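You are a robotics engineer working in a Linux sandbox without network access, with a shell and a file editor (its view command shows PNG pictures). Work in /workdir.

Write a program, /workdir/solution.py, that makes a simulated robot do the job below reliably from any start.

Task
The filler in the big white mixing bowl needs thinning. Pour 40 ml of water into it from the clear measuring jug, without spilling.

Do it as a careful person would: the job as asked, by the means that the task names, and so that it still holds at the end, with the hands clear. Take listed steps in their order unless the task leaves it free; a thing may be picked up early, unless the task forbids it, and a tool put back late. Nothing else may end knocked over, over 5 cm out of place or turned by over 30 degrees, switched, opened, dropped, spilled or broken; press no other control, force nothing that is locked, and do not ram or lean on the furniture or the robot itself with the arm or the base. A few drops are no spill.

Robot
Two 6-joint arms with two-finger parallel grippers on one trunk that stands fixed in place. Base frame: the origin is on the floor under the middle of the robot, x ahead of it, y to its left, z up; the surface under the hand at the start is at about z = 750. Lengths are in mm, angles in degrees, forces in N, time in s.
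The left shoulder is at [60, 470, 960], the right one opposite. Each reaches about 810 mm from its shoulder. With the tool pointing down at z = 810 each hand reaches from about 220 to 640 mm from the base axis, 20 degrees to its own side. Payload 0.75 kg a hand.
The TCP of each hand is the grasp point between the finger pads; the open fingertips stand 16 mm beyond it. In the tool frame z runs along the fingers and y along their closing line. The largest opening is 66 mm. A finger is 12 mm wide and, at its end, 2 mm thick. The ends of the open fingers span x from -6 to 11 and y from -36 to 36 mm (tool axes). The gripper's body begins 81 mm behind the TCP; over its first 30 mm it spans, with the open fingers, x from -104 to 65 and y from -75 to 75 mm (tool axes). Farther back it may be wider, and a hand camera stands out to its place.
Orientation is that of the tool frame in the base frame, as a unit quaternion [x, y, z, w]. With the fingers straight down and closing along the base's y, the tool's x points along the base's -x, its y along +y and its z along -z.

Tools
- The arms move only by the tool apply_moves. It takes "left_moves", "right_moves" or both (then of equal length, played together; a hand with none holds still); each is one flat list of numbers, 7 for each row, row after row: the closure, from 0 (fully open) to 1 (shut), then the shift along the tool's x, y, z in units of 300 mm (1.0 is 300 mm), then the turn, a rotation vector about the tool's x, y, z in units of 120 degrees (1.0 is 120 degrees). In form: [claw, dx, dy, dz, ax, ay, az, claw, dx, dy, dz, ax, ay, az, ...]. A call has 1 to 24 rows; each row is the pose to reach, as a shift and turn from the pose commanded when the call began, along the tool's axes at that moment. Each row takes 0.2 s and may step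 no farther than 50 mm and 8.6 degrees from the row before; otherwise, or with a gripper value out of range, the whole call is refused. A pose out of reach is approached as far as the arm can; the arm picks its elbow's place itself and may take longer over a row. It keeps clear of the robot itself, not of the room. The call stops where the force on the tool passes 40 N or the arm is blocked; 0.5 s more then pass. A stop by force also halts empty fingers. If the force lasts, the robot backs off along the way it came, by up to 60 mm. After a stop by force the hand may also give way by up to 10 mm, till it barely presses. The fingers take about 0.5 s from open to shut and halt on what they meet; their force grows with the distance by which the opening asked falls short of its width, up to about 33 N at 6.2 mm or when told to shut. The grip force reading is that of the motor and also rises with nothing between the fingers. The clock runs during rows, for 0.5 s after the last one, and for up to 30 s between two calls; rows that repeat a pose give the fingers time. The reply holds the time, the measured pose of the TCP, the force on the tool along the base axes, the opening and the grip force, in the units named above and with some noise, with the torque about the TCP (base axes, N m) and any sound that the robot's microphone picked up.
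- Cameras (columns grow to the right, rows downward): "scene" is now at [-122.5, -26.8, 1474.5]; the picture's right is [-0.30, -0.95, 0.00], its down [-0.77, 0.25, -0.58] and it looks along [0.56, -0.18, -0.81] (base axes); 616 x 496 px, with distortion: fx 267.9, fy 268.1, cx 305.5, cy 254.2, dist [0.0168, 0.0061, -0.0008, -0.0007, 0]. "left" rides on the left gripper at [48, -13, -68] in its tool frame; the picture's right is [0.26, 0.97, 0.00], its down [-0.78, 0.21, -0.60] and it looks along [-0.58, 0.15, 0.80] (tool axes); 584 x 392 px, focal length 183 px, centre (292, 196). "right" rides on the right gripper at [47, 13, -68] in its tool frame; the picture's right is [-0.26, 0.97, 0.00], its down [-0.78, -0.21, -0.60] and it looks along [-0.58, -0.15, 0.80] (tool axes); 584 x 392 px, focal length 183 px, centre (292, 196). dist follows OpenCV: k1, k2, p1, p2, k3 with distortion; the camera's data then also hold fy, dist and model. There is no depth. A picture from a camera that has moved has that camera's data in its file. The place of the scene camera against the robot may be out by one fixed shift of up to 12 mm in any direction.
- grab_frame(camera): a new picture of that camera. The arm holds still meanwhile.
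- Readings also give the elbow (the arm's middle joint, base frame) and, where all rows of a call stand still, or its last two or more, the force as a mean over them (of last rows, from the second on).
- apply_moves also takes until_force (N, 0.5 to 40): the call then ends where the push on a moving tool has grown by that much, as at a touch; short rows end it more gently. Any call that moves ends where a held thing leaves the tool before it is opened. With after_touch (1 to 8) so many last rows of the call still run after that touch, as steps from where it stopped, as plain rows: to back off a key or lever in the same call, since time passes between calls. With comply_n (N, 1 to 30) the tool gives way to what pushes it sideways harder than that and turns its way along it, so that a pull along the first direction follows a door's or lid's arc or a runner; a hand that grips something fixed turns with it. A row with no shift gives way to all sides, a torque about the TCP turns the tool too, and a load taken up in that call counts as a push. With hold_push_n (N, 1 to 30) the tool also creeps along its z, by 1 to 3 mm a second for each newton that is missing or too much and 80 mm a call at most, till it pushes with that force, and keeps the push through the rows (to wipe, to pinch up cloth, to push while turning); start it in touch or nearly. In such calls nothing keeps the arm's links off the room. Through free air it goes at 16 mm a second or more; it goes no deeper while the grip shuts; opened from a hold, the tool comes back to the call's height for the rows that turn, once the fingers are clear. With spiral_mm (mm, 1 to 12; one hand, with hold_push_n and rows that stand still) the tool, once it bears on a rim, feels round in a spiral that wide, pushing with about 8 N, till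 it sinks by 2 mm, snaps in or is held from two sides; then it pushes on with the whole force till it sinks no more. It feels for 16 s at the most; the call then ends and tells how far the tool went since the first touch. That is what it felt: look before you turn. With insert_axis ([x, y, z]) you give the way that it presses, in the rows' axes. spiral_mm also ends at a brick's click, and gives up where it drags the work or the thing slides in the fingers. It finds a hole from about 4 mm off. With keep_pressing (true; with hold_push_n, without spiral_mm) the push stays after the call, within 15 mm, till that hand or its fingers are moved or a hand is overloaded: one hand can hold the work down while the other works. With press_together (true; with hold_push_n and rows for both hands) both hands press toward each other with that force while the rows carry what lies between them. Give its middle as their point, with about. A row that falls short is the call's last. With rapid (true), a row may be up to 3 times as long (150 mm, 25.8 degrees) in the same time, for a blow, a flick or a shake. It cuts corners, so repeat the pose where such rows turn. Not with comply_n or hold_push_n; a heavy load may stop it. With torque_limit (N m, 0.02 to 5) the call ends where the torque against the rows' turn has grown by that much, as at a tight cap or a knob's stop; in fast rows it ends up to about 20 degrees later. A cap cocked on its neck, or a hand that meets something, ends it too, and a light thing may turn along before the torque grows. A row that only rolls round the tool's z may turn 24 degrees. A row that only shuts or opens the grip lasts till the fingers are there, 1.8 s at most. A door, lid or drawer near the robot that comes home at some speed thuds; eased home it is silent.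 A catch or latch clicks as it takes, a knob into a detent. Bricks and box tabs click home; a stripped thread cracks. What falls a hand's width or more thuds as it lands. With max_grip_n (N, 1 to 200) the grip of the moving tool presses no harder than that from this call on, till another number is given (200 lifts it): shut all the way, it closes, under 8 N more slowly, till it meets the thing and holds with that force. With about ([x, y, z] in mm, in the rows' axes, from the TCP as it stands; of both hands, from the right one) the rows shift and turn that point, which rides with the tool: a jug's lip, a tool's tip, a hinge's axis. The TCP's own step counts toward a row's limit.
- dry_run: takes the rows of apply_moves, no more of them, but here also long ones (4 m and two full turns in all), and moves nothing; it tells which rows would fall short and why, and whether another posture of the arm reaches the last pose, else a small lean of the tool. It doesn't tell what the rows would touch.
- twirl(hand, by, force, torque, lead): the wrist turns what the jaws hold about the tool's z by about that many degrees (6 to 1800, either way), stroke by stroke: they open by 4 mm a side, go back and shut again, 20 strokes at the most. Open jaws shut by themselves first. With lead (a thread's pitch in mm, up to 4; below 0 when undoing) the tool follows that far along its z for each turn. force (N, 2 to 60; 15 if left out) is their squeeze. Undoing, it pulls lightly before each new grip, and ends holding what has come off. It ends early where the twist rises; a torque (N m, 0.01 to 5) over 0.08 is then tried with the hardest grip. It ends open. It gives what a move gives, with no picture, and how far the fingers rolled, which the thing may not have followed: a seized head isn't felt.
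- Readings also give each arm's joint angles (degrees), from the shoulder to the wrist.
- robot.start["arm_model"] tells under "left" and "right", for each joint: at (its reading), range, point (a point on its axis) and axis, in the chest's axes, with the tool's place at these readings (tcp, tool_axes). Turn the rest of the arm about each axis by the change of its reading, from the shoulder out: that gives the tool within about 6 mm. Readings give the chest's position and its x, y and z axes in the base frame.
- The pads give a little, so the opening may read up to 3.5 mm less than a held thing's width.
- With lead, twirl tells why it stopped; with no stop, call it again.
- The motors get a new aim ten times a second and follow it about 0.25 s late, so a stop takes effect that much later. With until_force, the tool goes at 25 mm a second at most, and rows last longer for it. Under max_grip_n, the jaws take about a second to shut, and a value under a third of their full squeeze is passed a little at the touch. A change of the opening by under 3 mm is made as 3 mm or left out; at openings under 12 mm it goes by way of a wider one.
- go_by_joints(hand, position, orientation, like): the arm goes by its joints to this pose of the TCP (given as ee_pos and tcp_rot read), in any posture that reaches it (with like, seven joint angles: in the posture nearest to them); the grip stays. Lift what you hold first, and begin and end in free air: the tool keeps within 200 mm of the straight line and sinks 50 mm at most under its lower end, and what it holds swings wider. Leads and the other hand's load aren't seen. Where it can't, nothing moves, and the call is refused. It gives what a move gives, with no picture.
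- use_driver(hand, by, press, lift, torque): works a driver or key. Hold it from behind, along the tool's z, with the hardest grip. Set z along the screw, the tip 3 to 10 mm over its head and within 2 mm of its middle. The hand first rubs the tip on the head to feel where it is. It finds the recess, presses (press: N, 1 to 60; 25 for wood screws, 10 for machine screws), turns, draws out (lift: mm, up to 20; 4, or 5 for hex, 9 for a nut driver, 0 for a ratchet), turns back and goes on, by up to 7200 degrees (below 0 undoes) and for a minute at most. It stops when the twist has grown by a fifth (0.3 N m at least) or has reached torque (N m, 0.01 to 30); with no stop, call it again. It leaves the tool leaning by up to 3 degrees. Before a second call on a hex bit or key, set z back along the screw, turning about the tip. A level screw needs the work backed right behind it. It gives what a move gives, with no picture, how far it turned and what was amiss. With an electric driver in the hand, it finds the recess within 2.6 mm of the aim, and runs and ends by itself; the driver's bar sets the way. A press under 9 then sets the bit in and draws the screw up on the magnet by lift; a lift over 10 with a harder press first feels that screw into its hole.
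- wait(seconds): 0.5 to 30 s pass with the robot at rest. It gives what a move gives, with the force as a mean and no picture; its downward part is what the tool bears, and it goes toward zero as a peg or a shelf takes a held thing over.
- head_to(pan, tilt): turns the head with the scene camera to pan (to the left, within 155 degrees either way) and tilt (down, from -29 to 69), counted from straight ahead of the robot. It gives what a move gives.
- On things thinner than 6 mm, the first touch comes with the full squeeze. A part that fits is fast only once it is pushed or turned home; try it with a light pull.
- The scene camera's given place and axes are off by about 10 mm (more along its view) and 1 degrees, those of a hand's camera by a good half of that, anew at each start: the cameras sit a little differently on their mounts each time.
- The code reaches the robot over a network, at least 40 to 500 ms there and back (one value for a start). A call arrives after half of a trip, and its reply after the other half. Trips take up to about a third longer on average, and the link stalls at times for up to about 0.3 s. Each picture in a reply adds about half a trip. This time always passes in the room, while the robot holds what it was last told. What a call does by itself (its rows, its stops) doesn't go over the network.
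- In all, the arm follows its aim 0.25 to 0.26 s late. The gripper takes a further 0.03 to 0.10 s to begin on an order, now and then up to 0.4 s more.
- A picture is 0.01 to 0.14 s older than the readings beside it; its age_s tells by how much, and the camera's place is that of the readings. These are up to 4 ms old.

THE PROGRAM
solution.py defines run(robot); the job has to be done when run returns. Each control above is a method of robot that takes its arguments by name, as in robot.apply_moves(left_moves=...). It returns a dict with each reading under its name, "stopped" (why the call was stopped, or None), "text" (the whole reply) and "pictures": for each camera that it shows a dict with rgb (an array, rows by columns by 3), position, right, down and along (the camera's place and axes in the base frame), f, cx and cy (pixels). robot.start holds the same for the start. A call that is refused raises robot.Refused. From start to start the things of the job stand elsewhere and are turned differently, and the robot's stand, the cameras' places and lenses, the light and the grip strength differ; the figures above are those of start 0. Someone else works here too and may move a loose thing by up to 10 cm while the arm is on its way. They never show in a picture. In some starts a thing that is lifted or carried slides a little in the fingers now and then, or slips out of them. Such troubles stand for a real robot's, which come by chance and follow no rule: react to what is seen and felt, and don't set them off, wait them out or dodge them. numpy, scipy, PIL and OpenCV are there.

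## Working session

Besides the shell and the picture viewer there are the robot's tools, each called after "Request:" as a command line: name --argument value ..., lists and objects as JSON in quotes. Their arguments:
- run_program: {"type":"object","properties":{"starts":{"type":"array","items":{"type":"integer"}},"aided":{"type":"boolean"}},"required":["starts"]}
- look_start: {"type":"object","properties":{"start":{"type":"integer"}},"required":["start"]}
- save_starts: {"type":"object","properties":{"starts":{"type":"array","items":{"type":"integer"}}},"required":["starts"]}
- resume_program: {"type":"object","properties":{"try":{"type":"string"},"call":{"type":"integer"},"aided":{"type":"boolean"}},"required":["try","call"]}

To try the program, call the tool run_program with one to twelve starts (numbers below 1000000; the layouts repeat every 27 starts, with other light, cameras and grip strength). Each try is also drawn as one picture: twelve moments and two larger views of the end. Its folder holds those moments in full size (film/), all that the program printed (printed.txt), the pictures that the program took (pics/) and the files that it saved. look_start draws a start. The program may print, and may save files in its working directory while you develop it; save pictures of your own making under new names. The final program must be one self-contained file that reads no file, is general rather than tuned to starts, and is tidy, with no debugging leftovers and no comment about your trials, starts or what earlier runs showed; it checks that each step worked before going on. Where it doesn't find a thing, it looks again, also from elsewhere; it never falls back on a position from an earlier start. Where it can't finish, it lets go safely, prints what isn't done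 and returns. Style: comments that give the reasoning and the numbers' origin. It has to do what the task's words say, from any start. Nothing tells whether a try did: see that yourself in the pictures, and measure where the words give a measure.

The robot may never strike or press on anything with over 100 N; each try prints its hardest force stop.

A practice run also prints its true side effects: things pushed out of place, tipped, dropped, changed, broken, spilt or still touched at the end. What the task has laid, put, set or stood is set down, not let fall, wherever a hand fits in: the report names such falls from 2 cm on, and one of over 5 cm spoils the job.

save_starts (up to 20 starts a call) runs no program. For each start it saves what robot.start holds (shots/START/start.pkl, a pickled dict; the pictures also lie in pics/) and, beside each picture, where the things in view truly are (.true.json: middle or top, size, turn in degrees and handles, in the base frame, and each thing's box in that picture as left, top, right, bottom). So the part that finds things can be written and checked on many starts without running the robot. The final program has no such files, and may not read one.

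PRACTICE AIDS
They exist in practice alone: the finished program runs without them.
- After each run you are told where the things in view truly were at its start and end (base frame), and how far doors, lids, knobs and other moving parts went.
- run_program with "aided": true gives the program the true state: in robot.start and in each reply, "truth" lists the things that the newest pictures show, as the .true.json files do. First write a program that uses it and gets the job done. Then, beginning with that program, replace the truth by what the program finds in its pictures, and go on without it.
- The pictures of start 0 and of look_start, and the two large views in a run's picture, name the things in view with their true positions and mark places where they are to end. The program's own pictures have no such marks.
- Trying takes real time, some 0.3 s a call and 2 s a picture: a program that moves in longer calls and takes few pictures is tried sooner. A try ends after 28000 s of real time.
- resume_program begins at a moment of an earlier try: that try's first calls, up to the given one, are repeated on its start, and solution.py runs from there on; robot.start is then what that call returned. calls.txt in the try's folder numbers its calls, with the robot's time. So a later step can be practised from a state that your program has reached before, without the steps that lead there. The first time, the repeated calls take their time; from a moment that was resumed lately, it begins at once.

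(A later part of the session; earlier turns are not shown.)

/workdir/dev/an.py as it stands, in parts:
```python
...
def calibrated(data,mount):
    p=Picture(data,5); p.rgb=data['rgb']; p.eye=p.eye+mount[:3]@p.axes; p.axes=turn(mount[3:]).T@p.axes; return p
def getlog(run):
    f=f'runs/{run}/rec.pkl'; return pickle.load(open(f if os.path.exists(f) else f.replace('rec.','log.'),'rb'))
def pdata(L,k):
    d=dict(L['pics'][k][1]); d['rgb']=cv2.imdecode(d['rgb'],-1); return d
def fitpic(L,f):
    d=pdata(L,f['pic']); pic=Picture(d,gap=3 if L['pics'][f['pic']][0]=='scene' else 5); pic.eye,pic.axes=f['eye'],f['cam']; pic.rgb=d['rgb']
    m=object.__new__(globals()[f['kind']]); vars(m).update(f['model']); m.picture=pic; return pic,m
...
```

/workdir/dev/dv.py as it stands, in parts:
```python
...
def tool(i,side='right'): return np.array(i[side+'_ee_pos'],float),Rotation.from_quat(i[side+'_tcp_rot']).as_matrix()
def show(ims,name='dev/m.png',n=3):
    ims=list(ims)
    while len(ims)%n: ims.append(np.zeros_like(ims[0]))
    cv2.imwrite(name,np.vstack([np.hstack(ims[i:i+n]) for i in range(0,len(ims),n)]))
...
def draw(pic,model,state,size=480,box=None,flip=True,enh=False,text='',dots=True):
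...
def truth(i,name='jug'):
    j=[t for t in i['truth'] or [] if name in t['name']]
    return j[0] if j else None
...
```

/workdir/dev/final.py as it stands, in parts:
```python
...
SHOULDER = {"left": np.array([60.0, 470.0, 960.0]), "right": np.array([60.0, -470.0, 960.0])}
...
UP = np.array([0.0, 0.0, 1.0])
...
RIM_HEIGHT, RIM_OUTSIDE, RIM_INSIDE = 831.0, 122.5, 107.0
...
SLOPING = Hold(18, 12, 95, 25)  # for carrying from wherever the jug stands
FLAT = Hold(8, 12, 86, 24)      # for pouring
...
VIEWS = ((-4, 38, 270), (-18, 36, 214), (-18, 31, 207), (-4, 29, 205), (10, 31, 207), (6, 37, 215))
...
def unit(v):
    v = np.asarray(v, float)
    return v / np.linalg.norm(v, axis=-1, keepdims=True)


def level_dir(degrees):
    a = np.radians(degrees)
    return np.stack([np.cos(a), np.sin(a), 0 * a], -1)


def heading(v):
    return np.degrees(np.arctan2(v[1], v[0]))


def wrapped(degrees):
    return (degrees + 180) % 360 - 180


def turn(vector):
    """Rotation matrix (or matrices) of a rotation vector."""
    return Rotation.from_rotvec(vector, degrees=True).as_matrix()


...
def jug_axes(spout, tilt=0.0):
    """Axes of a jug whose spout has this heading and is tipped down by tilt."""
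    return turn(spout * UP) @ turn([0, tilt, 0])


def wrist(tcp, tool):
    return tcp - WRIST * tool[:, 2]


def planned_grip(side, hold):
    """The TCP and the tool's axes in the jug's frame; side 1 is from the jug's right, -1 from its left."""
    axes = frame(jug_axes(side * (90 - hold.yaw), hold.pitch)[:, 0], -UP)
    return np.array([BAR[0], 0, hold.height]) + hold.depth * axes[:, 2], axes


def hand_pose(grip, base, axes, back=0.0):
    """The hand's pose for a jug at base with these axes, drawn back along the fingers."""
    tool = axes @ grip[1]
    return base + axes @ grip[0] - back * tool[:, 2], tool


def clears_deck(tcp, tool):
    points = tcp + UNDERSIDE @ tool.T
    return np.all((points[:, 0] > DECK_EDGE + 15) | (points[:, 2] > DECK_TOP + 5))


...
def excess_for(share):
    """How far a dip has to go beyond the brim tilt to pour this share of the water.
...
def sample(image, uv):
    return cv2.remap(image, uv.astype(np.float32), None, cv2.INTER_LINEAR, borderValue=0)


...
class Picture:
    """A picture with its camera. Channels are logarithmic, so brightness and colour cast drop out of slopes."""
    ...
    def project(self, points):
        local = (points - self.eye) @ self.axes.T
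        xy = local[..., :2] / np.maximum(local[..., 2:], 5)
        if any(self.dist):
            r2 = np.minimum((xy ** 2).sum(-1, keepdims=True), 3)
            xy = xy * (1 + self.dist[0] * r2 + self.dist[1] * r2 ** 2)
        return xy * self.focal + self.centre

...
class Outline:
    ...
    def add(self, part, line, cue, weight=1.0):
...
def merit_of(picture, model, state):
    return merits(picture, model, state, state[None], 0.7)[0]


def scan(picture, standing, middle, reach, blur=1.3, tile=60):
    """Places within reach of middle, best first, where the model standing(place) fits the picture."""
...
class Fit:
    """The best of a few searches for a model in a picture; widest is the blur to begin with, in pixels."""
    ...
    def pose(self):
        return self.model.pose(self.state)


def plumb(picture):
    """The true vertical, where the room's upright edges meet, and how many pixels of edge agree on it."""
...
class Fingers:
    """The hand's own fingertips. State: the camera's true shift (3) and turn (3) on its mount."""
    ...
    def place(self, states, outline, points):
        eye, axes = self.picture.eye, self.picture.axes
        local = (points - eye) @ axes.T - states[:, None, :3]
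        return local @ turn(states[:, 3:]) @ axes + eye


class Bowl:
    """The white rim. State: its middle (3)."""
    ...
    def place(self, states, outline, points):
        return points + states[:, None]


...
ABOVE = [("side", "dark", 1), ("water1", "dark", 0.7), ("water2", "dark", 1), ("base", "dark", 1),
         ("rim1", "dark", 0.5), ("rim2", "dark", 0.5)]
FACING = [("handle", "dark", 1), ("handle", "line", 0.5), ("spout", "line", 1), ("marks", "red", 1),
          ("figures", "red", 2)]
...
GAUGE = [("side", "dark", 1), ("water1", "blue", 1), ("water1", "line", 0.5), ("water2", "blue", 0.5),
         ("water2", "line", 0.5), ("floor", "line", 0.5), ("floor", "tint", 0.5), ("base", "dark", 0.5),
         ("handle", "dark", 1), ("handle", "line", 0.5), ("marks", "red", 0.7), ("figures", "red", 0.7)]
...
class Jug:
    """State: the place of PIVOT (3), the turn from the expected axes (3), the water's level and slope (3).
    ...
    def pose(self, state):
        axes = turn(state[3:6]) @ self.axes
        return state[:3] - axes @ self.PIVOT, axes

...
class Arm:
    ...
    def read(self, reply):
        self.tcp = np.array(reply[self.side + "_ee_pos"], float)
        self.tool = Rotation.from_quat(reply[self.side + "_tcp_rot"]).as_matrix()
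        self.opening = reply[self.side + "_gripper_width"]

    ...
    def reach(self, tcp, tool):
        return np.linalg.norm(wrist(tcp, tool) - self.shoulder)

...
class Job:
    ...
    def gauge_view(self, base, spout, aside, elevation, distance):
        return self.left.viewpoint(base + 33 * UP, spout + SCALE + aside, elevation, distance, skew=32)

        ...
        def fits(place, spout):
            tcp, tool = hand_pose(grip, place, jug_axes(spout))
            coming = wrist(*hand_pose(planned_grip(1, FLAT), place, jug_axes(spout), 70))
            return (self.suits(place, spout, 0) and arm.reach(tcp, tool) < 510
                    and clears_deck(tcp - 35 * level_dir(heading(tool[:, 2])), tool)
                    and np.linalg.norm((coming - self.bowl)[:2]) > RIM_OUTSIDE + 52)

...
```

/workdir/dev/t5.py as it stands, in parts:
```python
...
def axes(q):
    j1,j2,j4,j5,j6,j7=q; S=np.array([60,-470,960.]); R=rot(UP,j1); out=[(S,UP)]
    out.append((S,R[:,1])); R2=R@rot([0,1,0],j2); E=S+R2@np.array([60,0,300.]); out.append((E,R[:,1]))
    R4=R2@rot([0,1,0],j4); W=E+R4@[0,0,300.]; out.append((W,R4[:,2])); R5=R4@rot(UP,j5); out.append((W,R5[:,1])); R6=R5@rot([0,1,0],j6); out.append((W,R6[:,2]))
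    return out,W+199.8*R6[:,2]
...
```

```bash
cd /workdir; cat > dev/b7.py <<'E'
exec(open('dev/an.py').read())
L=getlog('049_start525'); ns=[i for i,f in enumerate(L['fits']) if f['kind']=='Bowl'][:3]
ims=[draw(*fitpic(L,L['fits'][i]),L['fits'][i]['state'],size=440,flip=False) for i in ns[:2]]
for r in ('525','518'):
    L=getlog('049_start'+r); d=pdata(L,0); print({k:(np.round(v,3).tolist() if k!='model' else v) for k,v in d.items() if k!='rgb'})
    ims.append(cv2.resize(cv2.cvtColor(d['rgb'],cv2.COLOR_RGB2BGR)[60:360,160:460],(440,440),interpolation=cv2.INTER_CUBIC))
show(ims,n=4)
L=getlog('049_start519')
for i,f in list(enumerate(L['fits']))[-22:]: print(i,f['kind'],f['where'],f['pic'],round(f['merit']),f['state'][:7].round())
E
python3 dev/b7.py
```

```text
{'position': [-112.9, -6.7, 1481.2], 'right': [-0.07, -0.998, 0.0], 'down': [-0.765, 0.054, -0.642], 'along': [0.64, -0.045, -0.767], 'f': 245.1, 'cx': 305.5, 'cy': 254.2, 'fy': 245.3, 'dist': [0.017, 0.006, -0.001, -0.001, 0.0], 'model': 'radial', 'age_s': 0.052}
{'position': [-112.8, -6.7, 1481.4], 'right': [-0.07, -0.998, 0.0], 'down': [-0.764, 0.054, -0.643], 'along': [0.642, -0.045, -0.766], 'f': 318.0, 'cx': 305.5, 'cy': 254.2, 'fy': 318.2, 'dist': [0.017, 0.006, -0.001, -0.001, 0.0], 'model': 'radial', 'age_s': 0.021}
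24 Jug overview 28 40 [330. -70. 806.   4.   4.  -2.  29.]
25 Bowl spot_bowl 29 77 [ 623. -126.  843.]
26 Jug overview 30 36 [333. -68. 812.   4.   0.  -2.  13.]
27 Jug overview 31 43 [343. -61. 814.   4.   4.  -3.  30.]
28 Jug overview 32 42 [346. -50. 822.   3.   4.  -2.  33.]
29 Jug overview 33 12 [ 665. -102.  811.   -0.   -0.    0.   33.]
30 Jug overview 34 15 [671. -73. 818.   1.  -1.  -1.  29.]
31 Jug overview 35 9 [ 476. -133.  809.   -0.   -0.   -0.   41.]
32 Bowl spot_bowl 36 76 [ 624. -126.  846.]
33 Jug overview 37 36 [334. -68. 812.   4.   0.  -2.  13.]
34 Jug overview 38 42 [342. -61. 814.   4.   4.  -3.  32.]
35 Jug overview 39 44 [346. -51. 823.   3.   4.  -2.  33.]
36 Jug overview 40 19 [ 619. -104.  810.    1.    0.   -0.   38.]
37 Jug overview 41 39 [352. -32. 829.   3.   5.  -2.  33.]
38 Jug overview 42 32 [340. -36. 814.   0.   2.  -1.  30.]
39 Bowl spot_bowl 43 82 [ 624. -126.  839.]
40 Jug overview 44 37 [333. -68. 816.   4.  -0.  -2.  10.]
41 Jug overview 45 41 [342. -62. 815.   4.   4.  -3.  29.]
42 Jug overview 46 44 [346. -51. 823.   3.   4.  -2.  34.]
43 Jug overview 47 20 [ 616. -106.  812.    1.   -0.    0.   30.]
44 Jug overview 48 41 [352. -32. 829.   3.   5.  -2.  33.]
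45 Jug overview 49 28 [338. -40. 813.  -0.   2.  -1.  37.]
```

View /workdir/dev/m.png

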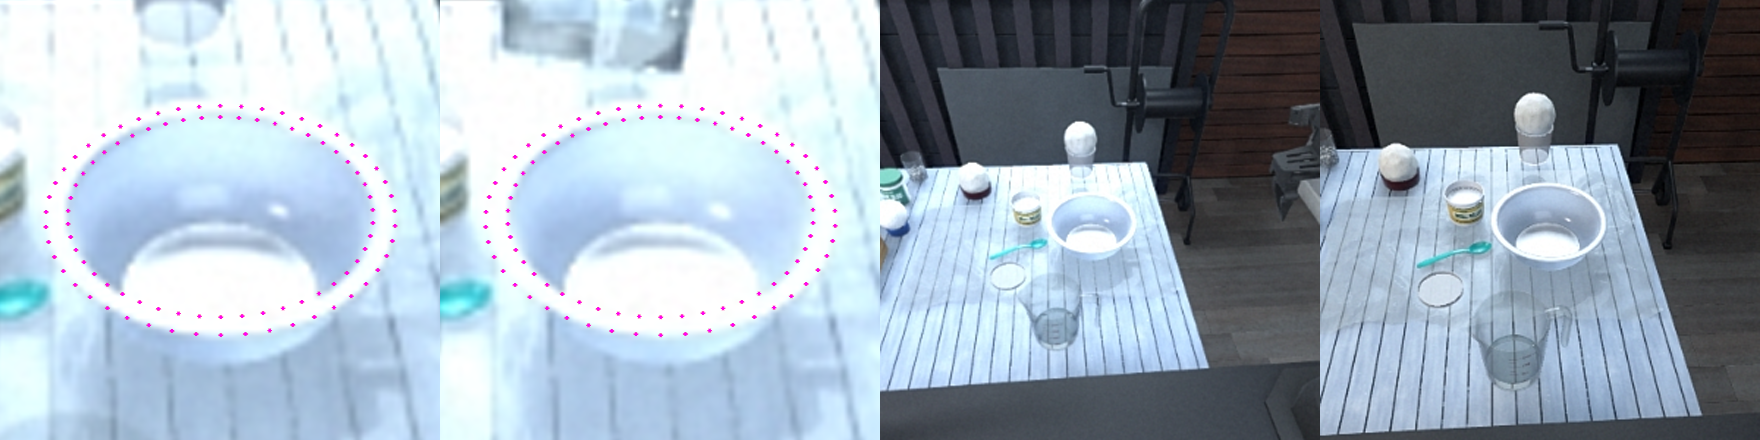

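```bash
cd /workdir; cat > dev/b8.py <<'E'
exec(open('dev/an.py').read())
G=planned_grip(1,FLAT)[1]; rows=[]
for r in sys.argv[1:]:
    try: L=getlog(r)
    except Exception: continue
    mt=[f['state'] for f in L['fits'] if f['kind']=='Fingers'][0]
    lv=[(p,a[1]) for c,p,a in L['notes'] if a[0]=='level' and a[1]]
    for c,p,a in L['notes']:
        if a[0]!='dip': continue
        ks=[k for k in range(p-7,p) if L['pics'][k][0]=='right' and L['pics'][k][2]['right_gripper_width']<12][-(5 if r>'049' else 4):]
        w0=[w for q,w in lv if q<=p][-1]; w1=[w for q,w in lv if q>p][:1]
        o=[]
        for k in ks:
            i=L['pics'][k][2]; P,R=tool(i); up,v=plumb(calibrated(pdata(L,k),mt)); u=G@R.T@up; u0=G@R.T@UP
            o.append((np.degrees(np.arcsin(u[1])),np.degrees(np.arcsin(u0[1])),np.degrees(np.arccos(u[2])-np.arccos(u0[2]))))
        o=np.array(o); m=np.median(o,0)
        new=r>'049'; w=L['calls'][c-2][2].get('right_gripper_width') or i['right_gripper_width']; sg=np.interp(w,(1.6,2.1),(3.4,2.9)) if new else 2.8
        miss=excess_for(1-w1[0]/w0)-a[2]+sg-2.8 if w1 else np.nan
        print(r[:3],r[-3:],'side true',o[:,0].round(1),'read %.1f lead %.1f'%(m[1],m[2]),'w',w,a[4],'e %.1f miss %.2f'%(a[2],miss),mt[3:].round(1))
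E
python3 dev/b8.py $(ls runs | grep -E '^04[789]_' | tr '\n' ' ')
```

```text
047 400 side true [-4.4 -0.7 -0.1 -0.6] read 0.8 lead -2.6 w 2.7 [np.float64(-0.5998544822234351), np.float64(-1.0910650170464677), np.float64(-0.6116878137733508), np.float64(-0.8346529800563403)] e 7.0 miss 0.09 [0.2 0.  0.1]
047 400 side true [-4.1 -0.9 -0.3  0.8] read 1.4 lead -2.5 w 2.0 [np.float64(-0.46581183823192873), np.float64(-0.7318810614524693), np.float64(-1.0931637609205467), np.float64(-0.6590608935409747)] e 3.0 miss -0.11 [0.2 0.  0.1]
047 401 side true [-1.7  1.  -2.9  1.4] read 0.7 lead -0.3 w 1.6 [np.float64(0.7083748128820773), np.float64(0.5032343652656195), np.float64(1.6777686974855541), np.float64(0.3465240863646599)] e 6.8 miss -0.07 [ 0.1  0.2 -0.1]
047 401 side true [-1.5  1.4  0.2  0.8] read 0.6 lead -0.4 w 1.6 [np.float64(0.6673750151210669), np.float64(0.6075138906478159), np.float64(0.6660012664841517), np.float64(0.6106785390914666)] e 3.5 miss 0.26 [ 0.1  0.2 -0.1]
047 403 side true [-1.9  0.9 -1.  -0.3] read 1.3 lead -1.7 w 2.3 [np.float64(-0.504793073218778), np.float64(-0.517615969327295), np.float64(-0.13510720659404285), np.float64(-0.17987519055823498)] e 7.3 miss nan [-0.1  0.2 -0. ]
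047 416 side true [-14.3   2.2   1.4   0.9] read 1.1 lead 2.1 w 1.0 [np.float64(8.763142667353897), np.float64(2.781776092552086), np.float64(2.7878029585031214), np.float64(2.976697464635926)] e 6.2 miss 0.99 [0.4 0.1 0.2]
047 418 side true [0.4 2.6 2.3 2.5] read 0.4 lead 1.3 w 2.1 [np.float64(3.237308271106354), np.float64(3.0119257945526314), np.float64(2.9570299450855586), np.float64(2.9674049748349347)] e 6.6 miss -0.12 [0.1 0.1 0.2]
047 418 side true [1.2 3.2 2.8 2.6] read 0.7 lead 1.3 w 2.1 [np.float64(3.188481802579261), np.float64(2.948468858465638), np.float64(3.0214258551799915), np.float64(2.9775346846228743)] e 3.5 miss 0.13 [0.1 0.1 0.2]
047 421 side true [-1.4  1.4  1.3  1.3] read 1.6 lead -4.4 w 2.4 [np.float64(-2.7868272505285105), np.float64(-2.8166777475311235), np.float64(-2.830544164400486), np.float64(-2.7527993567291915)] e 6.5 miss -0.13 [ 0.1 -0.1  0.5]
047 421 side true [-1.   1.   0.4  0.2] read 1.0 lead -4.3 w 2.4 [np.float64(-2.963668674629538), np.float64(-2.9922086144523234), np.float64(-2.899202415855619), np.float64(-2.8354867637491736)] e 3.5 miss 0.02 [ 0.1 -0.1  0.5]
047 422 side true [-1.5  0.4  0.4  0.1] read 1.5 lead -1.5 w 2.9 [np.float64(-0.37426761442122114), np.float64(-0.10554425660466649), np.float64(0.025487481879345353), np.float64(-0.208506644546965)] e 7.1 miss 0.04 [-0.1 -0.3 -0.3]
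047 422 side true [-1.8  0.5 -0.2 -0.4] read 1.1 lead -1.6 w 1.8 [np.float64(-0.6579807224271548), np.float64(-0.47223110713645866), np.float64(-0.6327737593660387), np.float64(-0.636769436370983)] e 3.2 miss 0.04 [-0.1 -0.3 -0.3]
048 403 side true [-2.3  0.2  0.3  0.2] read 1.0 lead -1.8 w 2.7 2.7 e 7.7 miss 0.36 [-0.1  0.2 -0. ]
048 405 side true [-2.9 -1.1 -9.7 -1.4] read 0.3 lead -3.3 w 2.5 2.5 e 6.8 miss 0.31 [ 0.   0.1 -0.1]
048 416 side true [-0.3  1.6  0.6  1. ] read 0.9 lead 1.8 w 2.9 2.9 e 6.6 miss -0.05 [0.4 0.1 0.3]
048 433 side true [-1.7 -0.5 -0.7 -0.8] read 1.7 lead -0.4 w 2.6 2.6 e 6.9 miss -0.08 [ 0.  -0.1  0. ]
048 434 side true [-1.8  0.5  0.7  0.4] read 1.8 lead -2.4 w 3.4 3.4 e 7.7 miss 0.61 [0.  0.1 0.1]
048 436 side true [-1.4  1.4  1.6  1.2] read 0.6 lead 0.8 w 1.6 1.6 e 7.3 miss 1.03 [0.1 0.2 0.2]
048 446 side true [0.  4.3 4.  3.6] read 2.3 lead 0.8 w 1.6 1.6 e 7.0 miss 0.97 [-0.1  0.1  0.1]
048 453 side true [0.2 2.3 1.5 1.7] read 2.1 lead 1.0 w 1.6 1.1 e 6.8 miss 0.62 [-0.   0.   0.1]
049 516 side true [-1.3 -1.  -0.2  0.1  0.2] read 1.7 lead -0.9 w 2.6 2.6 e 7.3 miss -0.74 [ 0.4 -0.3  0.9]
049 516 side true [-0.9 -0.9 -1.5 -1.  -0.9] read 0.5 lead -0.8 w 2.6 2.6 e 4.2 miss -0.65 [ 0.4 -0.3  0.9]
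049 516 side true [-1.  -0.8 -1.4 -0.5 -0.9] read 0.5 lead -0.9 w 3.0 3.0 e 3.5 miss -0.76 [ 0.4 -0.3  0.9]
049 519 side true [-4.2 -4.2 -2.  -1.9 -1.8] read 0.4 lead -9.6 w 3.2 3.2 e 6.7 miss nan [0.1 0.1 0.3]
049 520 side true [-0.7 -0.1  0.4  0.7  0.9] read 0.7 lead -5.7 w 2.9 2.8 e 6.6 miss -0.07 [-0.1  0.2 -0.2]
049 521 side true [-5.  -4.9 -2.2 -1.5 -1.5] read 1.7 lead -6.1 w 3.2 3.2 e 6.9 miss -0.96 [-0.1 -0.3 -0.2]
049 521 side true [-5.1 -5.  -2.2 -2.2 -1.7] read 1.2 lead -6.3 w 3.0 3.0 e 4.4 miss -0.21 [-0.1 -0.3 -0.2]
049 522 side true [-1.2 -0.7  0.1  0.4 -0.1] read 2.2 lead -2.2 w 2.5 2.5 e 6.7 miss -0.50 [0.2 0.2 0.2]
049 522 side true [-0.5  0.2 -1.8 -1.6 -1.7] read 0.7 lead -2.0 w 2.9 2.9 e 3.6 miss -0.28 [0.2 0.2 0.2]
049 534 side true [-0.8 -0.2  1.8 -1.9  4.7] read 1.7 lead 0.6 w 2.8 2.8 e 7.1 miss 0.66 [-0.1  0.2 -0.2]
```

```bash
cd /workdir; cat > dev/b9.py <<'E'
exec(open('dev/an.py').read())
L=getlog('049_start518'); room=Picture(pdata(L,0),3); table=room.channels['table']; br=np.percentile(table,92)
f=[f for f in L['fits'] if f['kind']=='Jug'][-1]; pic,m=fitpic(L,f); o=m.pose(f['state'])[0]; print(o)
for x in range(330,400,20):
    print(x,[round(float(np.percentile(sample(table,room.project(np.array([x,y,750])+75*level_dir(np.arange(0,360,10)))[None]),8)-br),2) for y in range(-120,121,30)])
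L=getlog('049_start519'); ims=[]
for i in (24,27,28):
    f=L['fits'][i]; pic,m=fitpic(L,f); ims.append(draw(pic,m,f['state'],size=480))
    (place,axes),level=m.pose(f['state']),f['state'][6]; hs=np.arange(0,360,3)
    sc=np.array([merit_of(pic,mm,mm.expected) for mm in [Jug(pic,place,axes@jug_axes(s),level,[1]*9,FACING) for s in hs]]); b=sc.argmax(); print(i,hs[b],sc[b].round(1),sc[np.abs(wrapped(hs-hs[b]))>25].max().round(1))
print([(i,f['where'],round(f['merit'])) for i,f in enumerate(L['fits'][:25])])
show(ims)
E
python3 dev/b9.py
```

```text
[333.9 -11.7 756.5]
330 [-0.38, -0.33, -0.33, -0.39, -0.21, -0.45, -0.33, -0.32, -0.34]
350 [-0.33, -0.35, -0.33, -0.4, -0.25, -0.41, -0.35, -0.3, -0.25]
370 [-0.25, -0.31, -0.33, -0.41, -0.4, -0.37, -0.35, -0.27, -0.14]
390 [-0.24, -0.29, -0.35, -0.37, -0.38, -0.35, -0.31, -0.23, -0.09]
24 36 7.8 7.3
27 33 6.1 4.4
28 216 8.4 6.7
[(0, 'spot_bowl', 76), (1, 'picture', 27), (2, 'overview', 45), (3, 'overview', 36), (4, 'overview', 57), (5, 'spot_beside', 54), (6, 'spot_beside', 42), (7, 'spot_beside', 46), (8, 'overview', 34), (9, 'overview', 37), (10, 'overview', 34), (11, 'overview', 54), (12, 'gauge', 60), (13, 'gauge', 56), (14, 'gauge', 57), (15, 'gauge', 50), (16, 'gauge', 60), (17, 'gauge', 58), (18, 'spot_beside', 46), (19, 'spot_beside', 38), (20, 'spot_bowl', 77), (21, 'spot_bowl', 48), (22, 'overview', 35), (23, 'overview', 39), (24, 'overview', 40)]
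```

View /workdir/dev/m.png

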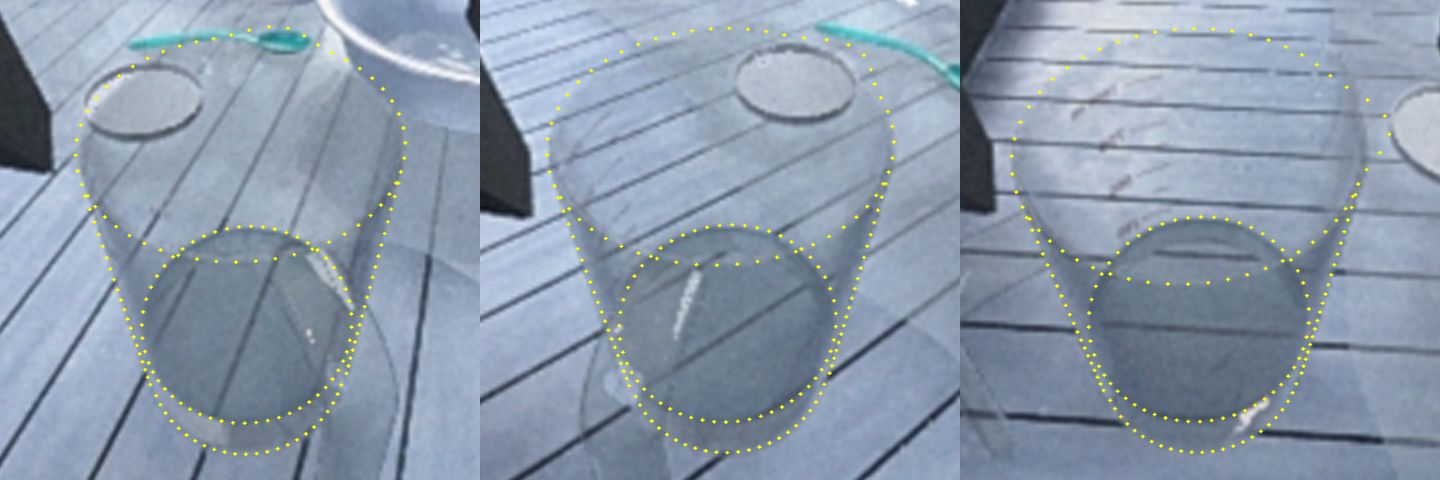

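```bash
cd /workdir; cat > dev/b10.py <<'E'
exec(open('dev/an.py').read())
import types
rng=np.random.default_rng(0)
for r in sys.argv[1:]:
    L=getlog(r); ks=[k for k,(c,d,i) in enumerate(L['pics']) if c=='right' and i['right_gripper_width']>60][:4]; s=''
    for k in ks:
        i=L['pics'][k][2]; P,R=tool(i); pic=Picture(pdata(L,k),5); f=Fit(pic,Fingers(pic,types.SimpleNamespace(tcp=P,tool=R,opening=i['right_gripper_width'])),rng,tries=1)
        s+=' | %.0f %s'%(f.merit,' '.join('%.1f'%v for v in f.state))
    print(r[-3:],s)
E
time python3 dev/b10.py 049_start516 049_start519 049_start520 049_start521 049_start522 049_start534 048_start403 048_start405 048_start446
```

```text
516  | 35 -2.1 -0.1 6.1 0.4 -0.3 0.9 | 23 -1.5 -0.5 6.2 0.2 -0.1 0.7 | 34 -1.5 -0.1 6.2 0.3 -0.2 0.8 | 27 -1.6 -0.3 5.9 0.2 -0.1 0.8
519  | 27 -0.3 -5.6 5.2 0.1 0.1 0.3 | 34 -0.6 -5.4 5.0 0.1 0.1 0.3 | 26 -0.0 -5.6 5.2 0.1 0.0 0.5 | 32 -0.6 -5.0 5.1 0.1 0.1 0.2
520  | 34 -1.2 -1.9 -2.6 -0.1 0.2 -0.2 | 28 -1.1 -1.5 -2.0 -0.0 0.1 -0.4 | 25 -1.2 -1.5 -2.9 -0.0 0.1 -0.3
521  | 30 -5.2 -4.6 6.2 -0.1 -0.3 -0.2 | 27 -5.0 -4.1 6.2 0.0 -0.3 -0.2 | 32 -4.9 -4.4 6.6 -0.1 -0.3 -0.3 | 33 -4.9 -4.5 6.5 -0.1 -0.2 -0.2
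522  | 33 4.2 2.0 13.5 0.2 0.2 0.2 | 24 4.7 2.2 13.7 0.1 0.2 0.2 | 31 4.5 2.7 14.2 0.4 0.2 0.2 | 28 4.8 2.2 13.9 0.1 0.2 0.4
534  | 32 4.4 -2.9 -12.3 -0.1 0.2 -0.2 | 31 4.8 -2.5 -12.5 -0.0 0.1 -0.1 | 30 4.5 -3.1 -11.8 -0.1 0.2 -0.2
403  | 34 2.1 2.5 -6.6 -0.1 0.2 -0.0 | 37 1.9 2.2 -6.5 -0.1 0.2 -0.0 | 37 1.9 2.3 -6.5 -0.1 0.1 -0.1
405  | 34 -1.5 0.3 9.2 0.0 0.1 -0.1 | 37 -1.5 0.4 9.1 0.1 0.0 -0.2 | 28 -1.5 0.6 9.3 0.1 -0.0 -0.2 | 28 -1.7 0.6 9.5 0.1 -0.0 -0.2
446  | 34 -2.0 1.1 4.6 -0.1 0.1 0.1 | 33 -1.9 1.2 4.8 -0.1 0.0 0.0 | 25 -2.1 1.1 4.8 -0.1 0.0 0.0 | 24 -1.6 1.8 4.4 -0.1 -0.1 0.1
real	0m3.881s
user	0m3.966s
sys	0m0.112s
```

```bash
cd /workdir; cat > dev/b11.py <<'E'
exec(open('dev/an.py').read())
import types
J=object.__new__(Job)
for sd in ('left','right'):
    a=object.__new__(Arm); a.side=sd; a.shoulder=SHOULDER[sd]; setattr(J,sd,a)
def why(place,spout,grip,bowl):
    arm=J.right; tcp,tl=hand_pose(grip,place,jug_axes(spout)); coming=wrist(*hand_pose(planned_grip(1,FLAT),place,jug_axes(spout),70))
    hand=hand_pose(planned_grip(1,FLAT),place,jug_axes(spout),10)
    for c,ok in (('x',place[0]>334),('b',np.linalg.norm((place-bowl)[:2])>260),('d',clears_deck(*hand)),('n',385<arm.reach(*hand)),('f',arm.reach(*hand)<490),('l',J.left.reach(*J.gauge_view(place,spout,*VIEWS[2]))<545),('R',arm.reach(tcp,tl)<510),('D',clears_deck(tcp-35*level_dir(heading(tl[:,2])),tl)),('c',np.linalg.norm((coming-bowl)[:2])>RIM_OUTSIDE+52)):
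        if not ok: return c
    return '.'
bowl=np.array([621,-89,820.])
for x in range(330,440,10):
    print(x,'  '.join(''.join(why(np.array([x,y,750.]),sp,planned_grip(side,SLOPING),bowl) for y in range(-120,161,10)) for side in (-1,1) for sp in (44,36)))
L=getlog('049_start518'); room=Picture(pdata(L,0),3); table=room.channels['table']; br=np.percentile(table,92)
print([round(float(np.percentile(sample(table,room.project(np.array([353.9,y,750])+75*level_dir(np.arange(0,360,10)))[None]),8)-br),2) for y in np.arange(-111.7,121,20)])
E
python3 dev/b11.py
```

```text
330 xxxxxxxxxxxxxxxxxxxxxxxxxxxxx  xxxxxxxxxxxxxxxxxxxxxxxxxxxxx  xxxxxxxxxxxxxxxxxxxxxxxxxxxxx  xxxxxxxxxxxxxxxxxxxxxxxxxxxxx
340 nnnnnnnnDDDDDRRRRRRRRRRRfffff  nnnnnnnnnnnnRRRRRRRRRRRRRRRff  nnnnnnnn................fffff  nnnnnnnnnnnn...............ff
350 nnnnnnnDDDDDDRRRRRRRRRRffffff  nnnnnnnnnnnRRRRRRRRRRRRRRRfff  nnnnnnn................ffffff  nnnnnnnnnnn...............fff
360 nnnnn.......RRRRRRRRRRfffffff  nnnnnnnnnnRRRRRRRRRRRRRRRffff  nnnnn.................fffffff  nnnnnnnnnn...............ffff
370 bbbbbbbbbb..RRRRRRRRRffffffff  bbbbbbbbbbRRRRRRRRRRRRRRRffff  bbbbbbbbbb...........ffffffff  bbbbbbbbbb...............ffff
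380 bbbbbbbbbbbbbRRRRRRRfffffffff  bbbbbbbbbbbbbRRRRRRRRRRRfffff  bbbbbbbbbbbbb.......fffffffff  bbbbbbbbbbbbb...........fffff
390 bbbbbbbbbbbbbbbbRRRffffffffff  bbbbbbbbbbbbbbbbRRRRRRRffffff  bbbbbbbbbbbbbbbb...ffffffffff  bbbbbbbbbbbbbbbb.......ffffff
400 bbbbbbbbbbbbbbbbbRfffffffffff  bbbbbbbbbbbbbbbbbRRRRRfffffff  bbbbbbbbbbbbbbbbb.fffffffffff  bbbbbbbbbbbbbbbbb.....fffffff
410 bbbbbbbbbbbbbbbbbbbffffffffff  bbbbbbbbbbbbbbbbbbbRRffffffff  bbbbbbbbbbbbbbbbbbbffffffffff  bbbbbbbbbbbbbbbbbbb..ffffffff
420 bbbbbbbbbbbbbbbbbbbbfffffffff  bbbbbbbbbbbbbbbbbbbbfffffffff  bbbbbbbbbbbbbbbbbbbbfffffffff  bbbbbbbbbbbbbbbbbbbbfffffffff
430 bbbbbbbbbbbbbbbbbbbbbffffffff  bbbbbbbbbbbbbbbbbbbbbffffffff  bbbbbbbbbbbbbbbbbbbbbffffffff  bbbbbbbbbbbbbbbbbbbbbffffffff
[-0.31, -0.37, -0.36, -0.32, -0.4, -0.35, -0.36, -0.41, -0.34, -0.36, -0.32, -0.33]
```

```bash
cd /workdir; cat > dev/b12.py <<'E'
exec(open('dev/an.py').read())
hs=np.arange(0,360,3)
def scores(L,i):
    f=L['fits'][i]; pic,m=fitpic(L,f); (place,axes),level=m.pose(f['state']),f['state'][6]
    return np.array([merit_of(pic,mm,mm.expected) for mm in [Jug(pic,place,axes@jug_axes(s),level,[1]*9,FACING) for s in hs]])
def verdict(sc):
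    b=sc.argmax(); return '%d:%.0f/%.0f'%(hs[b],sc[b],sc[np.abs(wrapped(hs-hs[b]))>25].max())
if __name__=='__main__':
  L=getlog('049_start519'); S={}
  for grp in ((2,3),(8,9,10),(22,23,24),(26,27,28),(33,34,35),(37,38)):
    tot=0; tot2=0; s=''
    for i in grp:
        sc=S[i]=scores(L,i); tot=tot+sc; tot2=tot2+np.maximum(sc,np.maximum(np.roll(sc,1),np.roll(sc,-1))); s+=f" | {verdict(sc)} sum {verdict(tot)} {verdict(tot2)}"
    print(grp,s)
  ims=[]
  for i in (22,23,24,8,9,10):
    f=L['fits'][i]; pic,m=fitpic(L,f); (place,axes),level=m.pose(f['state']),f['state'][6]; mm=Jug(pic,place,axes@jug_axes(41),level,[1]*9,FACING+ABOVE[:1]); ims.append(draw(pic,mm,mm.expected,size=480,enh=True))
  show(ims)
E
time python3 dev/b12.py
```

```text
(2, 3)  | 282:9/7 sum 282:9/7 279:9/7 | 282:18/4 sum 282:26/7 279:26/7
(8, 9, 10)  | 231:6/3 sum 231:6/3 228:6/3 | 39:4/2 sum 231:5/3 228:7/3 | 39:16/4 sum 39:19/7 36:19/10
(22, 23, 24)  | 231:7/3 sum 231:7/3 228:7/3 | 36:7/4 sum 231:10/6 228:10/6 | 36:8/7 sum 36:13/11 39:14/12
(26, 27, 28)  | 27:8/5 sum 27:8/5 24:8/5 | 33:6/4 sum 36:12/5 30:14/6 | 216:8/7 sum 33:18/9 30:21/10
(33, 34, 35)  | 27:9/5 sum 27:9/5 24:9/5 | 180:5/4 sum 36:10/7 30:11/7 | 216:9/8 sum 36:18/8 33:18/9
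(37, 38)  | 36:4/2 sum 36:4/2 33:4/2 | 27:6/4 sum 27:9/6 24:9/7
real	0m4.019s
user	0m3.991s
sys	0m0.228s
```

View /workdir/dev/m.png

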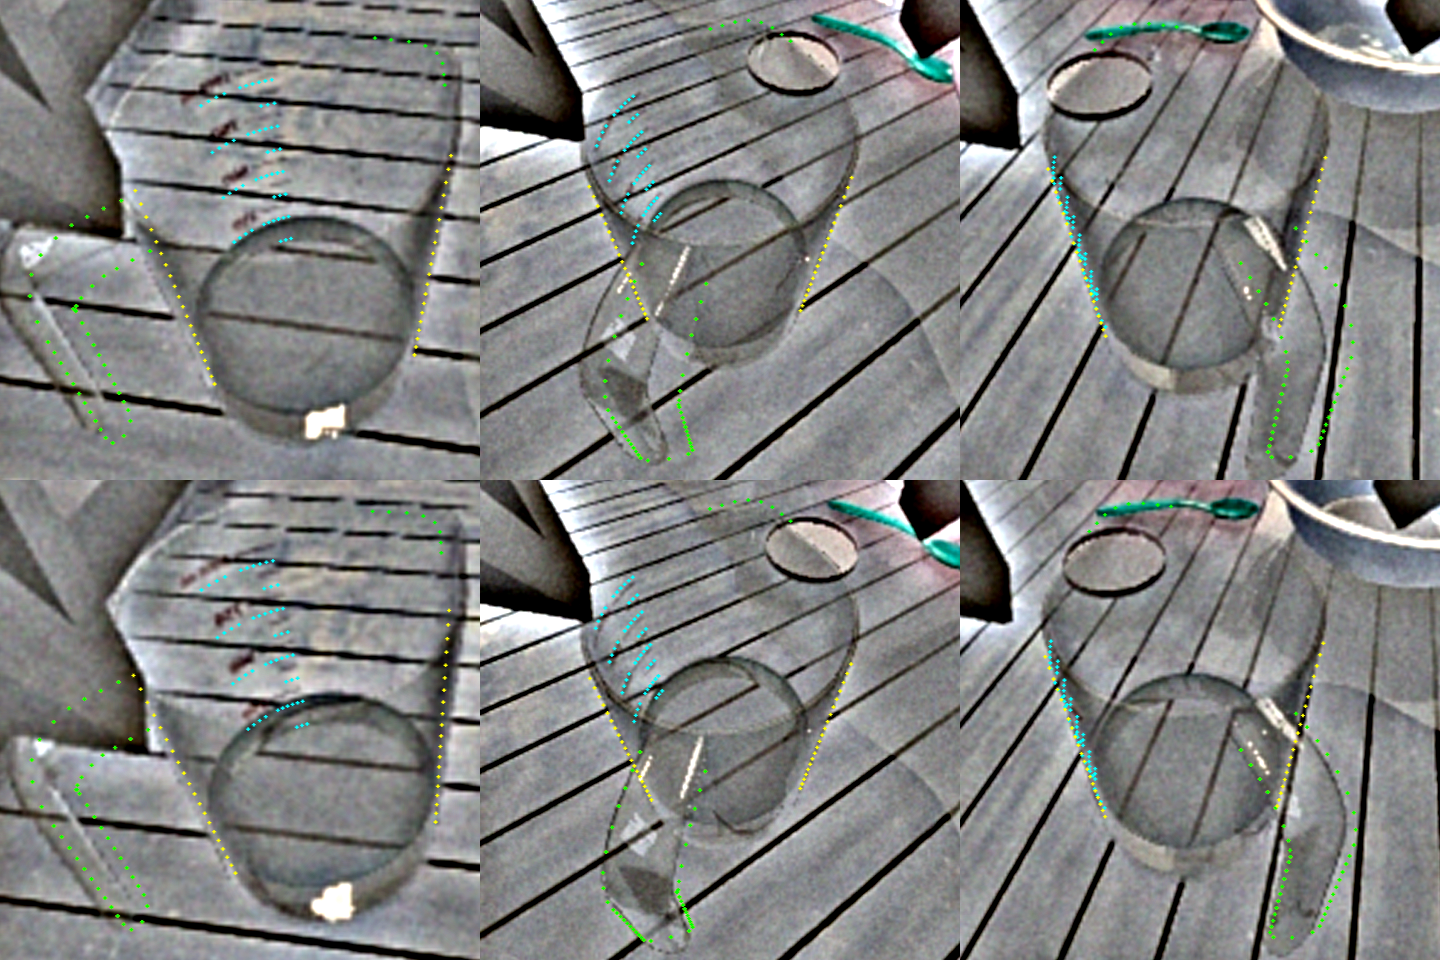

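```bash
cd /workdir; cat > dev/b13.py <<'E'
exec(open('dev/an.py').read())
from multiprocessing import Pool
hs=np.arange(0,360,3)
def new(picture,guess,level,rng,wob):
    model=Jug(picture,guess,np.eye(3),level,[8,8,5,.3,.3,.1,8,.05,.05],ABOVE,wob)
    body=Fit(picture,model,rng,widest=6,tries=3)
    (place,axes),level,spread=body.pose,body.state[6],[2,2,2,.3,.3,3,2,.05,.05]
    sc=np.array([merit_of(picture,m,m.expected) for m in [Jug(picture,place,axes@jug_axes(s),level,spread,FACING) for s in hs]])
    b=sc.argmax(); old=(hs[b],sc[b],sc[np.abs(wrapped(hs-hs[b]))>25].max()); fits=[]
    for _ in range(4):
        b=sc.argmax(); sc[np.abs(wrapped(hs-hs[b]))<25]=-9
        f=Fit(picture,Jug(picture,place,axes@jug_axes(hs[b]),level,[2,2,2,.3,.3,5,3,.05,.05],ABOVE+FACING,2.0),rng,widest=3)
        fits.append((f.merit,heading(f.pose[1][:,0])))
    fits.sort(reverse=True); riv=max([m for m,h in fits if abs(wrapped(h-fits[0][1]))>20],default=0)
    return body.merit,body.state[3:6],old,fits[0],riv
def job(r):
    L=getlog(r); out=[]; seen=set(); rng=np.random.default_rng(0)
    for n,f in enumerate(L['fits']):
        if f['where']!='overview' or f['pic'] in seen: continue
        seen.add(f['pic']); pic,m=fitpic(L,f); i=L['pics'][f['pic']][2]; t=truth(i) if i.get('truth') else None
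        th=(t['yaw']+180)%360 if t else (287 if f['pic']<6 else 41) if '519' in r else np.nan
        guess=m.expected[:3]-[0,0,60]; bm,tv,old,best,riv=new(pic,guess,m.expected[6],rng,4.0)
        out.append(f"{r[:3]}:{r[-3:]} p{f['pic']} was {f['merit']:.0f} body {bm:.0f} {tv.round().astype(int)} scan {wrapped(old[0]-th):.0f} {old[1]:.0f}/{old[2]:.0f} fit {wrapped(best[1]-th):.0f} {best[0]:.0f}/{riv:.0f}")
    return out
if __name__=='__main__':
    with Pool(2) as p:
        for o in p.imap(job,sys.argv[1:]): print('\n'.join(o),flush=True)
E
time python3 dev/b13.py 049_start519 048_start403 048_start405 048_start416 048_start433 048_start434 048_start436 048_start446 048_start453
```

```text
049:519 p1 was 45 body 48 [ 4  5 -6] scan -2 20/6 fit -9 71/54
049:519 p2 was 36 body 38 [ 4  4 -6] scan -2 19/4 fit -9 59/43
049:519 p7 was 34 body 40 [ 2  4 -3] scan -164 7/3 fit -167 47/46
049:519 p8 was 37 body 37 [ 4  4 -6] scan 4 4/2 fit -4 47/40
049:519 p9 was 34 body 37 [ 3  4 -4] scan 1 16/5 fit -2 56/44
049:519 p26 was 35 body 39 [ 2  5 -5] scan -167 7/3 fit -172 47/43
049:519 p27 was 39 body 39 [ 4  5 -6] scan -2 9/4 fit -9 51/43
049:519 p28 was 40 body 41 [ 4  4 -4] scan -5 14/8 fit -8 62/47
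049:519 p30 was 36 body 37 [ 4  0 -4] scan -5 9/5 fit -9 49/42
049:519 p31 was 43 body 43 [ 4  5 -6] scan -2 6/5 fit -9 57/49
049:519 p32 was 42 body 43 [ 4  4 -4] scan 178 9/7 fit -10 54/53
049:519 p33 was 12 body 12 [0 0 0] scan -134 4/3 fit -135 18/17
049:519 p34 was 15 body 14 [ 0 -1  1] scan -35 6/4 fit -36 20/18
049:519 p35 was 9 body 9 [-1  2 -1] scan -98 6/3 fit -99 15/13
049:519 p37 was 36 body 37 [ 4  1 -4] scan -11 8/5 fit -8 48/41
049:519 p38 was 42 body 42 [ 4  5 -6] scan 142 5/4 fit -9 53/48
049:519 p39 was 44 body 45 [ 4  4 -4] scan 178 9/8 fit -9 56/54
049:519 p40 was 19 body 19 [ 1  0 -1] scan -77 11/8 fit -76 33/28
049:519 p41 was 39 body 39 [ 3  5 -4] scan -2 4/3 fit -6 44/44
049:519 p42 was 32 body 36 [ 3  5 -5] scan 1 8/6 fit -5 48/42
049:519 p44 was 37 body 37 [ 4  0 -3] scan -5 11/4 fit -8 49/42
049:519 p45 was 41 body 41 [ 4  4 -6] scan -2 5/3 fit -9 51/44
049:519 p46 was 44 body 44 [ 4  4 -4] scan 178 9/8 fit -9 55/54
049:519 p47 was 20 body 20 [1 0 0] scan -77 10/8 fit -78 32/28
049:519 p48 was 41 body 41 [ 3  5 -4] scan -2 5/3 fit -5 50/46
049:519 p49 was 28 body 36 [ 3  5 -4] scan -179 5/3 fit -5 47/42
048:403 p1 was 51 body 52 [ 0  2 -1] scan -1 15/6 fit -1 68/57
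048:403 p5 was 52 body 52 [ 0  3 -2] scan 2 20/5 fit -1 73/56
048:403 p22 was 51 body 51 [ 1  3 -3] scan 3 16/4 fit -1 72/57
048:405 p1 was 52 body 52 [ 3  1 -3] scan 1 13/7 fit -3 66/62
048:405 p2 was 50 body 52 [ 3  1 -3] scan 1 10/3 fit -3 69/57
048:405 p6 was 52 body 52 [3 1 0] scan -2 11/4 fit -2 65/56
048:405 p22 was 52 body 52 [ 2  1 -1] scan -2 13/6 fit -2 68/60
048:416 p1 was 53 body 53 [-3  0  3] scan 2 11/7 fit 1 69/61
048:416 p6 was 34 body 35 [-4  1 -2] scan 4 5/3 fit 2 45/39
048:416 p7 was 51 body 51 [-2  1  0] scan 1 11/5 fit 2 73/57
048:416 p23 was 52 body 52 [-2  1 -1] scan 3 17/7 fit 2 72/58
048:433 p1 was 45 body 45 [-2  1  2] scan -1 16/7 fit 1 62/54
048:433 p6 was 49 body 49 [-1  2 -3] scan 5 10/3 fit 3 61/51
048:433 p7 was 50 body 50 [ 0  2 -1] scan 2 16/4 fit 1 66/55
048:433 p23 was 47 body 47 [ 0  3 -3] scan 6 12/4 fit 2 63/51
048:434 p1 was 52 body 52 [0 2 0] scan -3 24/9 fit -2 78/61
048:434 p5 was 42 body 42 [ 0  2 -2] scan 0 9/4 fit -6 56/49
048:434 p6 was 50 body 50 [ 1  2 -2] scan 0 14/3 fit -2 67/54
048:434 p7 was 48 body 48 [ 1  2 -2] scan 0 22/5 fit -1 73/55
048:434 p23 was 52 body 53 [ 1  2 -2] scan 0 15/3 fit -2 71/58
048:436 p1 was 48 body 47 [-2 -1  2] scan -3 18/7 fit -1 68/55
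048:436 p5 was 33 body 33 [ 0  1 -1] scan 10 6/4 fit -1 57/39
048:436 p6 was 42 body 42 [-1  1  0] scan 1 17/3 fit -0 65/47
048:436 p10 was 48 body 48 [-2  1 -1] scan 1 24/4 fit -0 74/53
048:436 p21 was 48 body 48 [-3  0 -1] scan 0 22/4 fit -0 72/53
048:436 p37 was 46 body 46 [-2  1 -1] scan 0 22/4 fit -0 71/50
048:446 p1 was 48 body 49 [ 1 -2  0] scan 0 12/10 fit -0 61/58
048:446 p2 was 49 body 49 [ 0 -2  2] scan -3 18/2 fit -0 70/51
048:446 p8 was 51 body 51 [-1 -2  2] scan -3 23/6 fit -2 75/57
048:446 p25 was 52 body 52 [-1 -2  2] scan -2 17/6 fit -2 74/59
048:453 p1 was 44 body 44 [-1  0  1] scan 0 18/4 fit 1 63/50
048:453 p5 was 43 body 43 [-1  1 -1] scan 1 27/6 fit 1 73/48
048:453 p16 was 39 body 40 [ 0  1 -1] scan 2 26/5 fit 0 68/45
048:453 p31 was 42 body 42 [-1  1 -1] scan 0 23/6 fit -0 70/48
048:453 p46 was 36 body 36 [ 0  1 -1] scan 3 23/4 fit 0 65/41
048:453 p62 was 40 body 40 [ 0  1 -2] scan 4 26/4 fit 0 69/45
real	1m36.534s
user	2m52.763s
sys	0m12.083s
```

```bash
cd /workdir; cat > dev/b14.py <<'E'
exec(open('dev/an.py').read())
from multiprocessing import Pool
def bowl(pic,middle,reach,rng):
    model=Bowl(scan(pic,Bowl,np.array(middle,float),reach)[0]); sight=model.expected-pic.eye; model.prior+=0.04**2*np.outer(sight,sight)
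    f=Fit(pic,model,rng,widest=2); return f.merit,f.state
def job(r):
    L=getlog(r); rng=np.random.default_rng(0); bs=[f for f in L['fits'] if f['kind']=='Bowl']; b=bs[0]['state']; out=r[-3:]+' bg'
    for f in bs[:3]:
        pic=Picture(pdata(L,f['pic']),3)
        out+=' '+str([round(bowl(pic,b[:2]+d,60,rng)[0]) for d in ([0,200],[-200,0],[200,0],[0,-200],[100,400])])
    # gauge, first view, with a larger error put in
    g=[f for f in L['fits'] if f['where']=='gauge'][0]; pic,m=fitpic(L,g); base,axes=m.pose(g['state']); out+=' gauge %.0f %s:'%(g['merit'],g['state'][3:6].round())
    for n in range(4):
        T=turn(9*unit(rng.normal(size=3))); b2=pic.eye+T@(base-pic.eye)+20*unit(rng.normal(size=3)*[1,1,0]); a2=T@axes@jug_axes(rng.choice([-8,8]))
        f=Fit(pic,Jug(pic,b2,a2,m.expected[6],[14,14,12,.3,.3,4,4,.05,.05],GAUGE,3.),rng,tries=5); out+=' %.0f'%f.merit
        if f.merit<45:
            w=Fit(pic,Jug(pic,b2,a2,m.expected[6],[20,20,14,.3,.3,7,4,.05,.05],GAUGE,5.),rng,tries=8); out+='>%.0f'%w.merit
            w=Fit(pic,Jug(pic,*max(w,f,key=lambda x:x.merit).pose,m.expected[6],[6,6,6,.3,.3,6,4,.05,.05],GAUGE,2.5),rng,tries=3); out+='>%.0f'%w.merit
    return out
if __name__=='__main__':
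    with Pool(2) as p:
        for o in p.imap(job,sys.argv[1:]): print(o,flush=True)
E
time python3 dev/b14.py 049_start525 049_start519 049_start516 049_start534 049_start521 048_start446; python3 - <<'E'
exec(open('/workdir/dev/an.py').read().replace("'dev/","'/workdir/dev/")) if 0 else None
E
python3 -c "
exec(open('dev/an.py').read())
L=getlog('049_start525'); print([(round(f['merit']),f['state'].round().astype(int).tolist()) for f in L['fits'] if f['kind']=='Bowl'])"
```

```text
525 bg [12, 15, 12, 9, 11] [12, 13, 11, 9, 12] [9, 14, 8, 10, 12] gauge 59 [-1. -3. -0.]: 59 60 59 59
519 bg [14, 14, 13, 10, 12] [13, 12, 11, 12, 13] [11, 10, 10, 12, 12] gauge 60 [ 1. -2.  5.]: 60 51 59 49
516 bg [9, 10, 11, 8, 10] [9, 8, 13, 10, 8] [9, 8, 10, 10, 8] gauge 59 [ 0. -5.  1.]: 58 57 57 54
534 bg [12, 17, 15, 16, 14] [14, 13, 12, 15, 14] [13, 14, 12, 16, 14] gauge 62 [ 2.  0. -1.]: 62 60 62 61
521 bg [10, 10, 11, 11, 9] [10, 9, 10, 10, 10] [10, 8, 10, 10, 10] gauge 60 [ 0. -1.  0.]: 59 55 59 59
446 bg [13, 15, 15, 13, 10] [13, 16, 14, 16, 10] [13, 16, 15, 16, 11] gauge 64 [-3.  1.  3.]: 64 64 64 55
[(56, [645, -55, 845]), (45, [641, -54, 848]), (33, [649, -56, 839]), (32, [647, -56, 842]), (46, [638, -54, 852]), (36, [637, -53, 854]), (36, [635, -54, 857]), (46, [640, -55, 852]), (35, [635, -53, 857]), (35, [638, -53, 850]), (47, [638, -53, 850]), (35, [635, -51, 854]), (35, [638, -51, 847]), (47, [641, -51, 845]), (34, [638, -51, 847]), (35, [642, -54, 847]), (47, [636, -53, 853]), (36, [637, -52, 852]), (36, [631, -59, 868]), (48, [640, -61, 859]), (35, [635, -60, 864]), (32, [642, -54, 844]), (46, [638, -52, 849]), (34, [641, -54, 846]), (34, [640, -54, 848])]
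real	0m45.267s
user	1m22.750s
sys	0m3.689s
```

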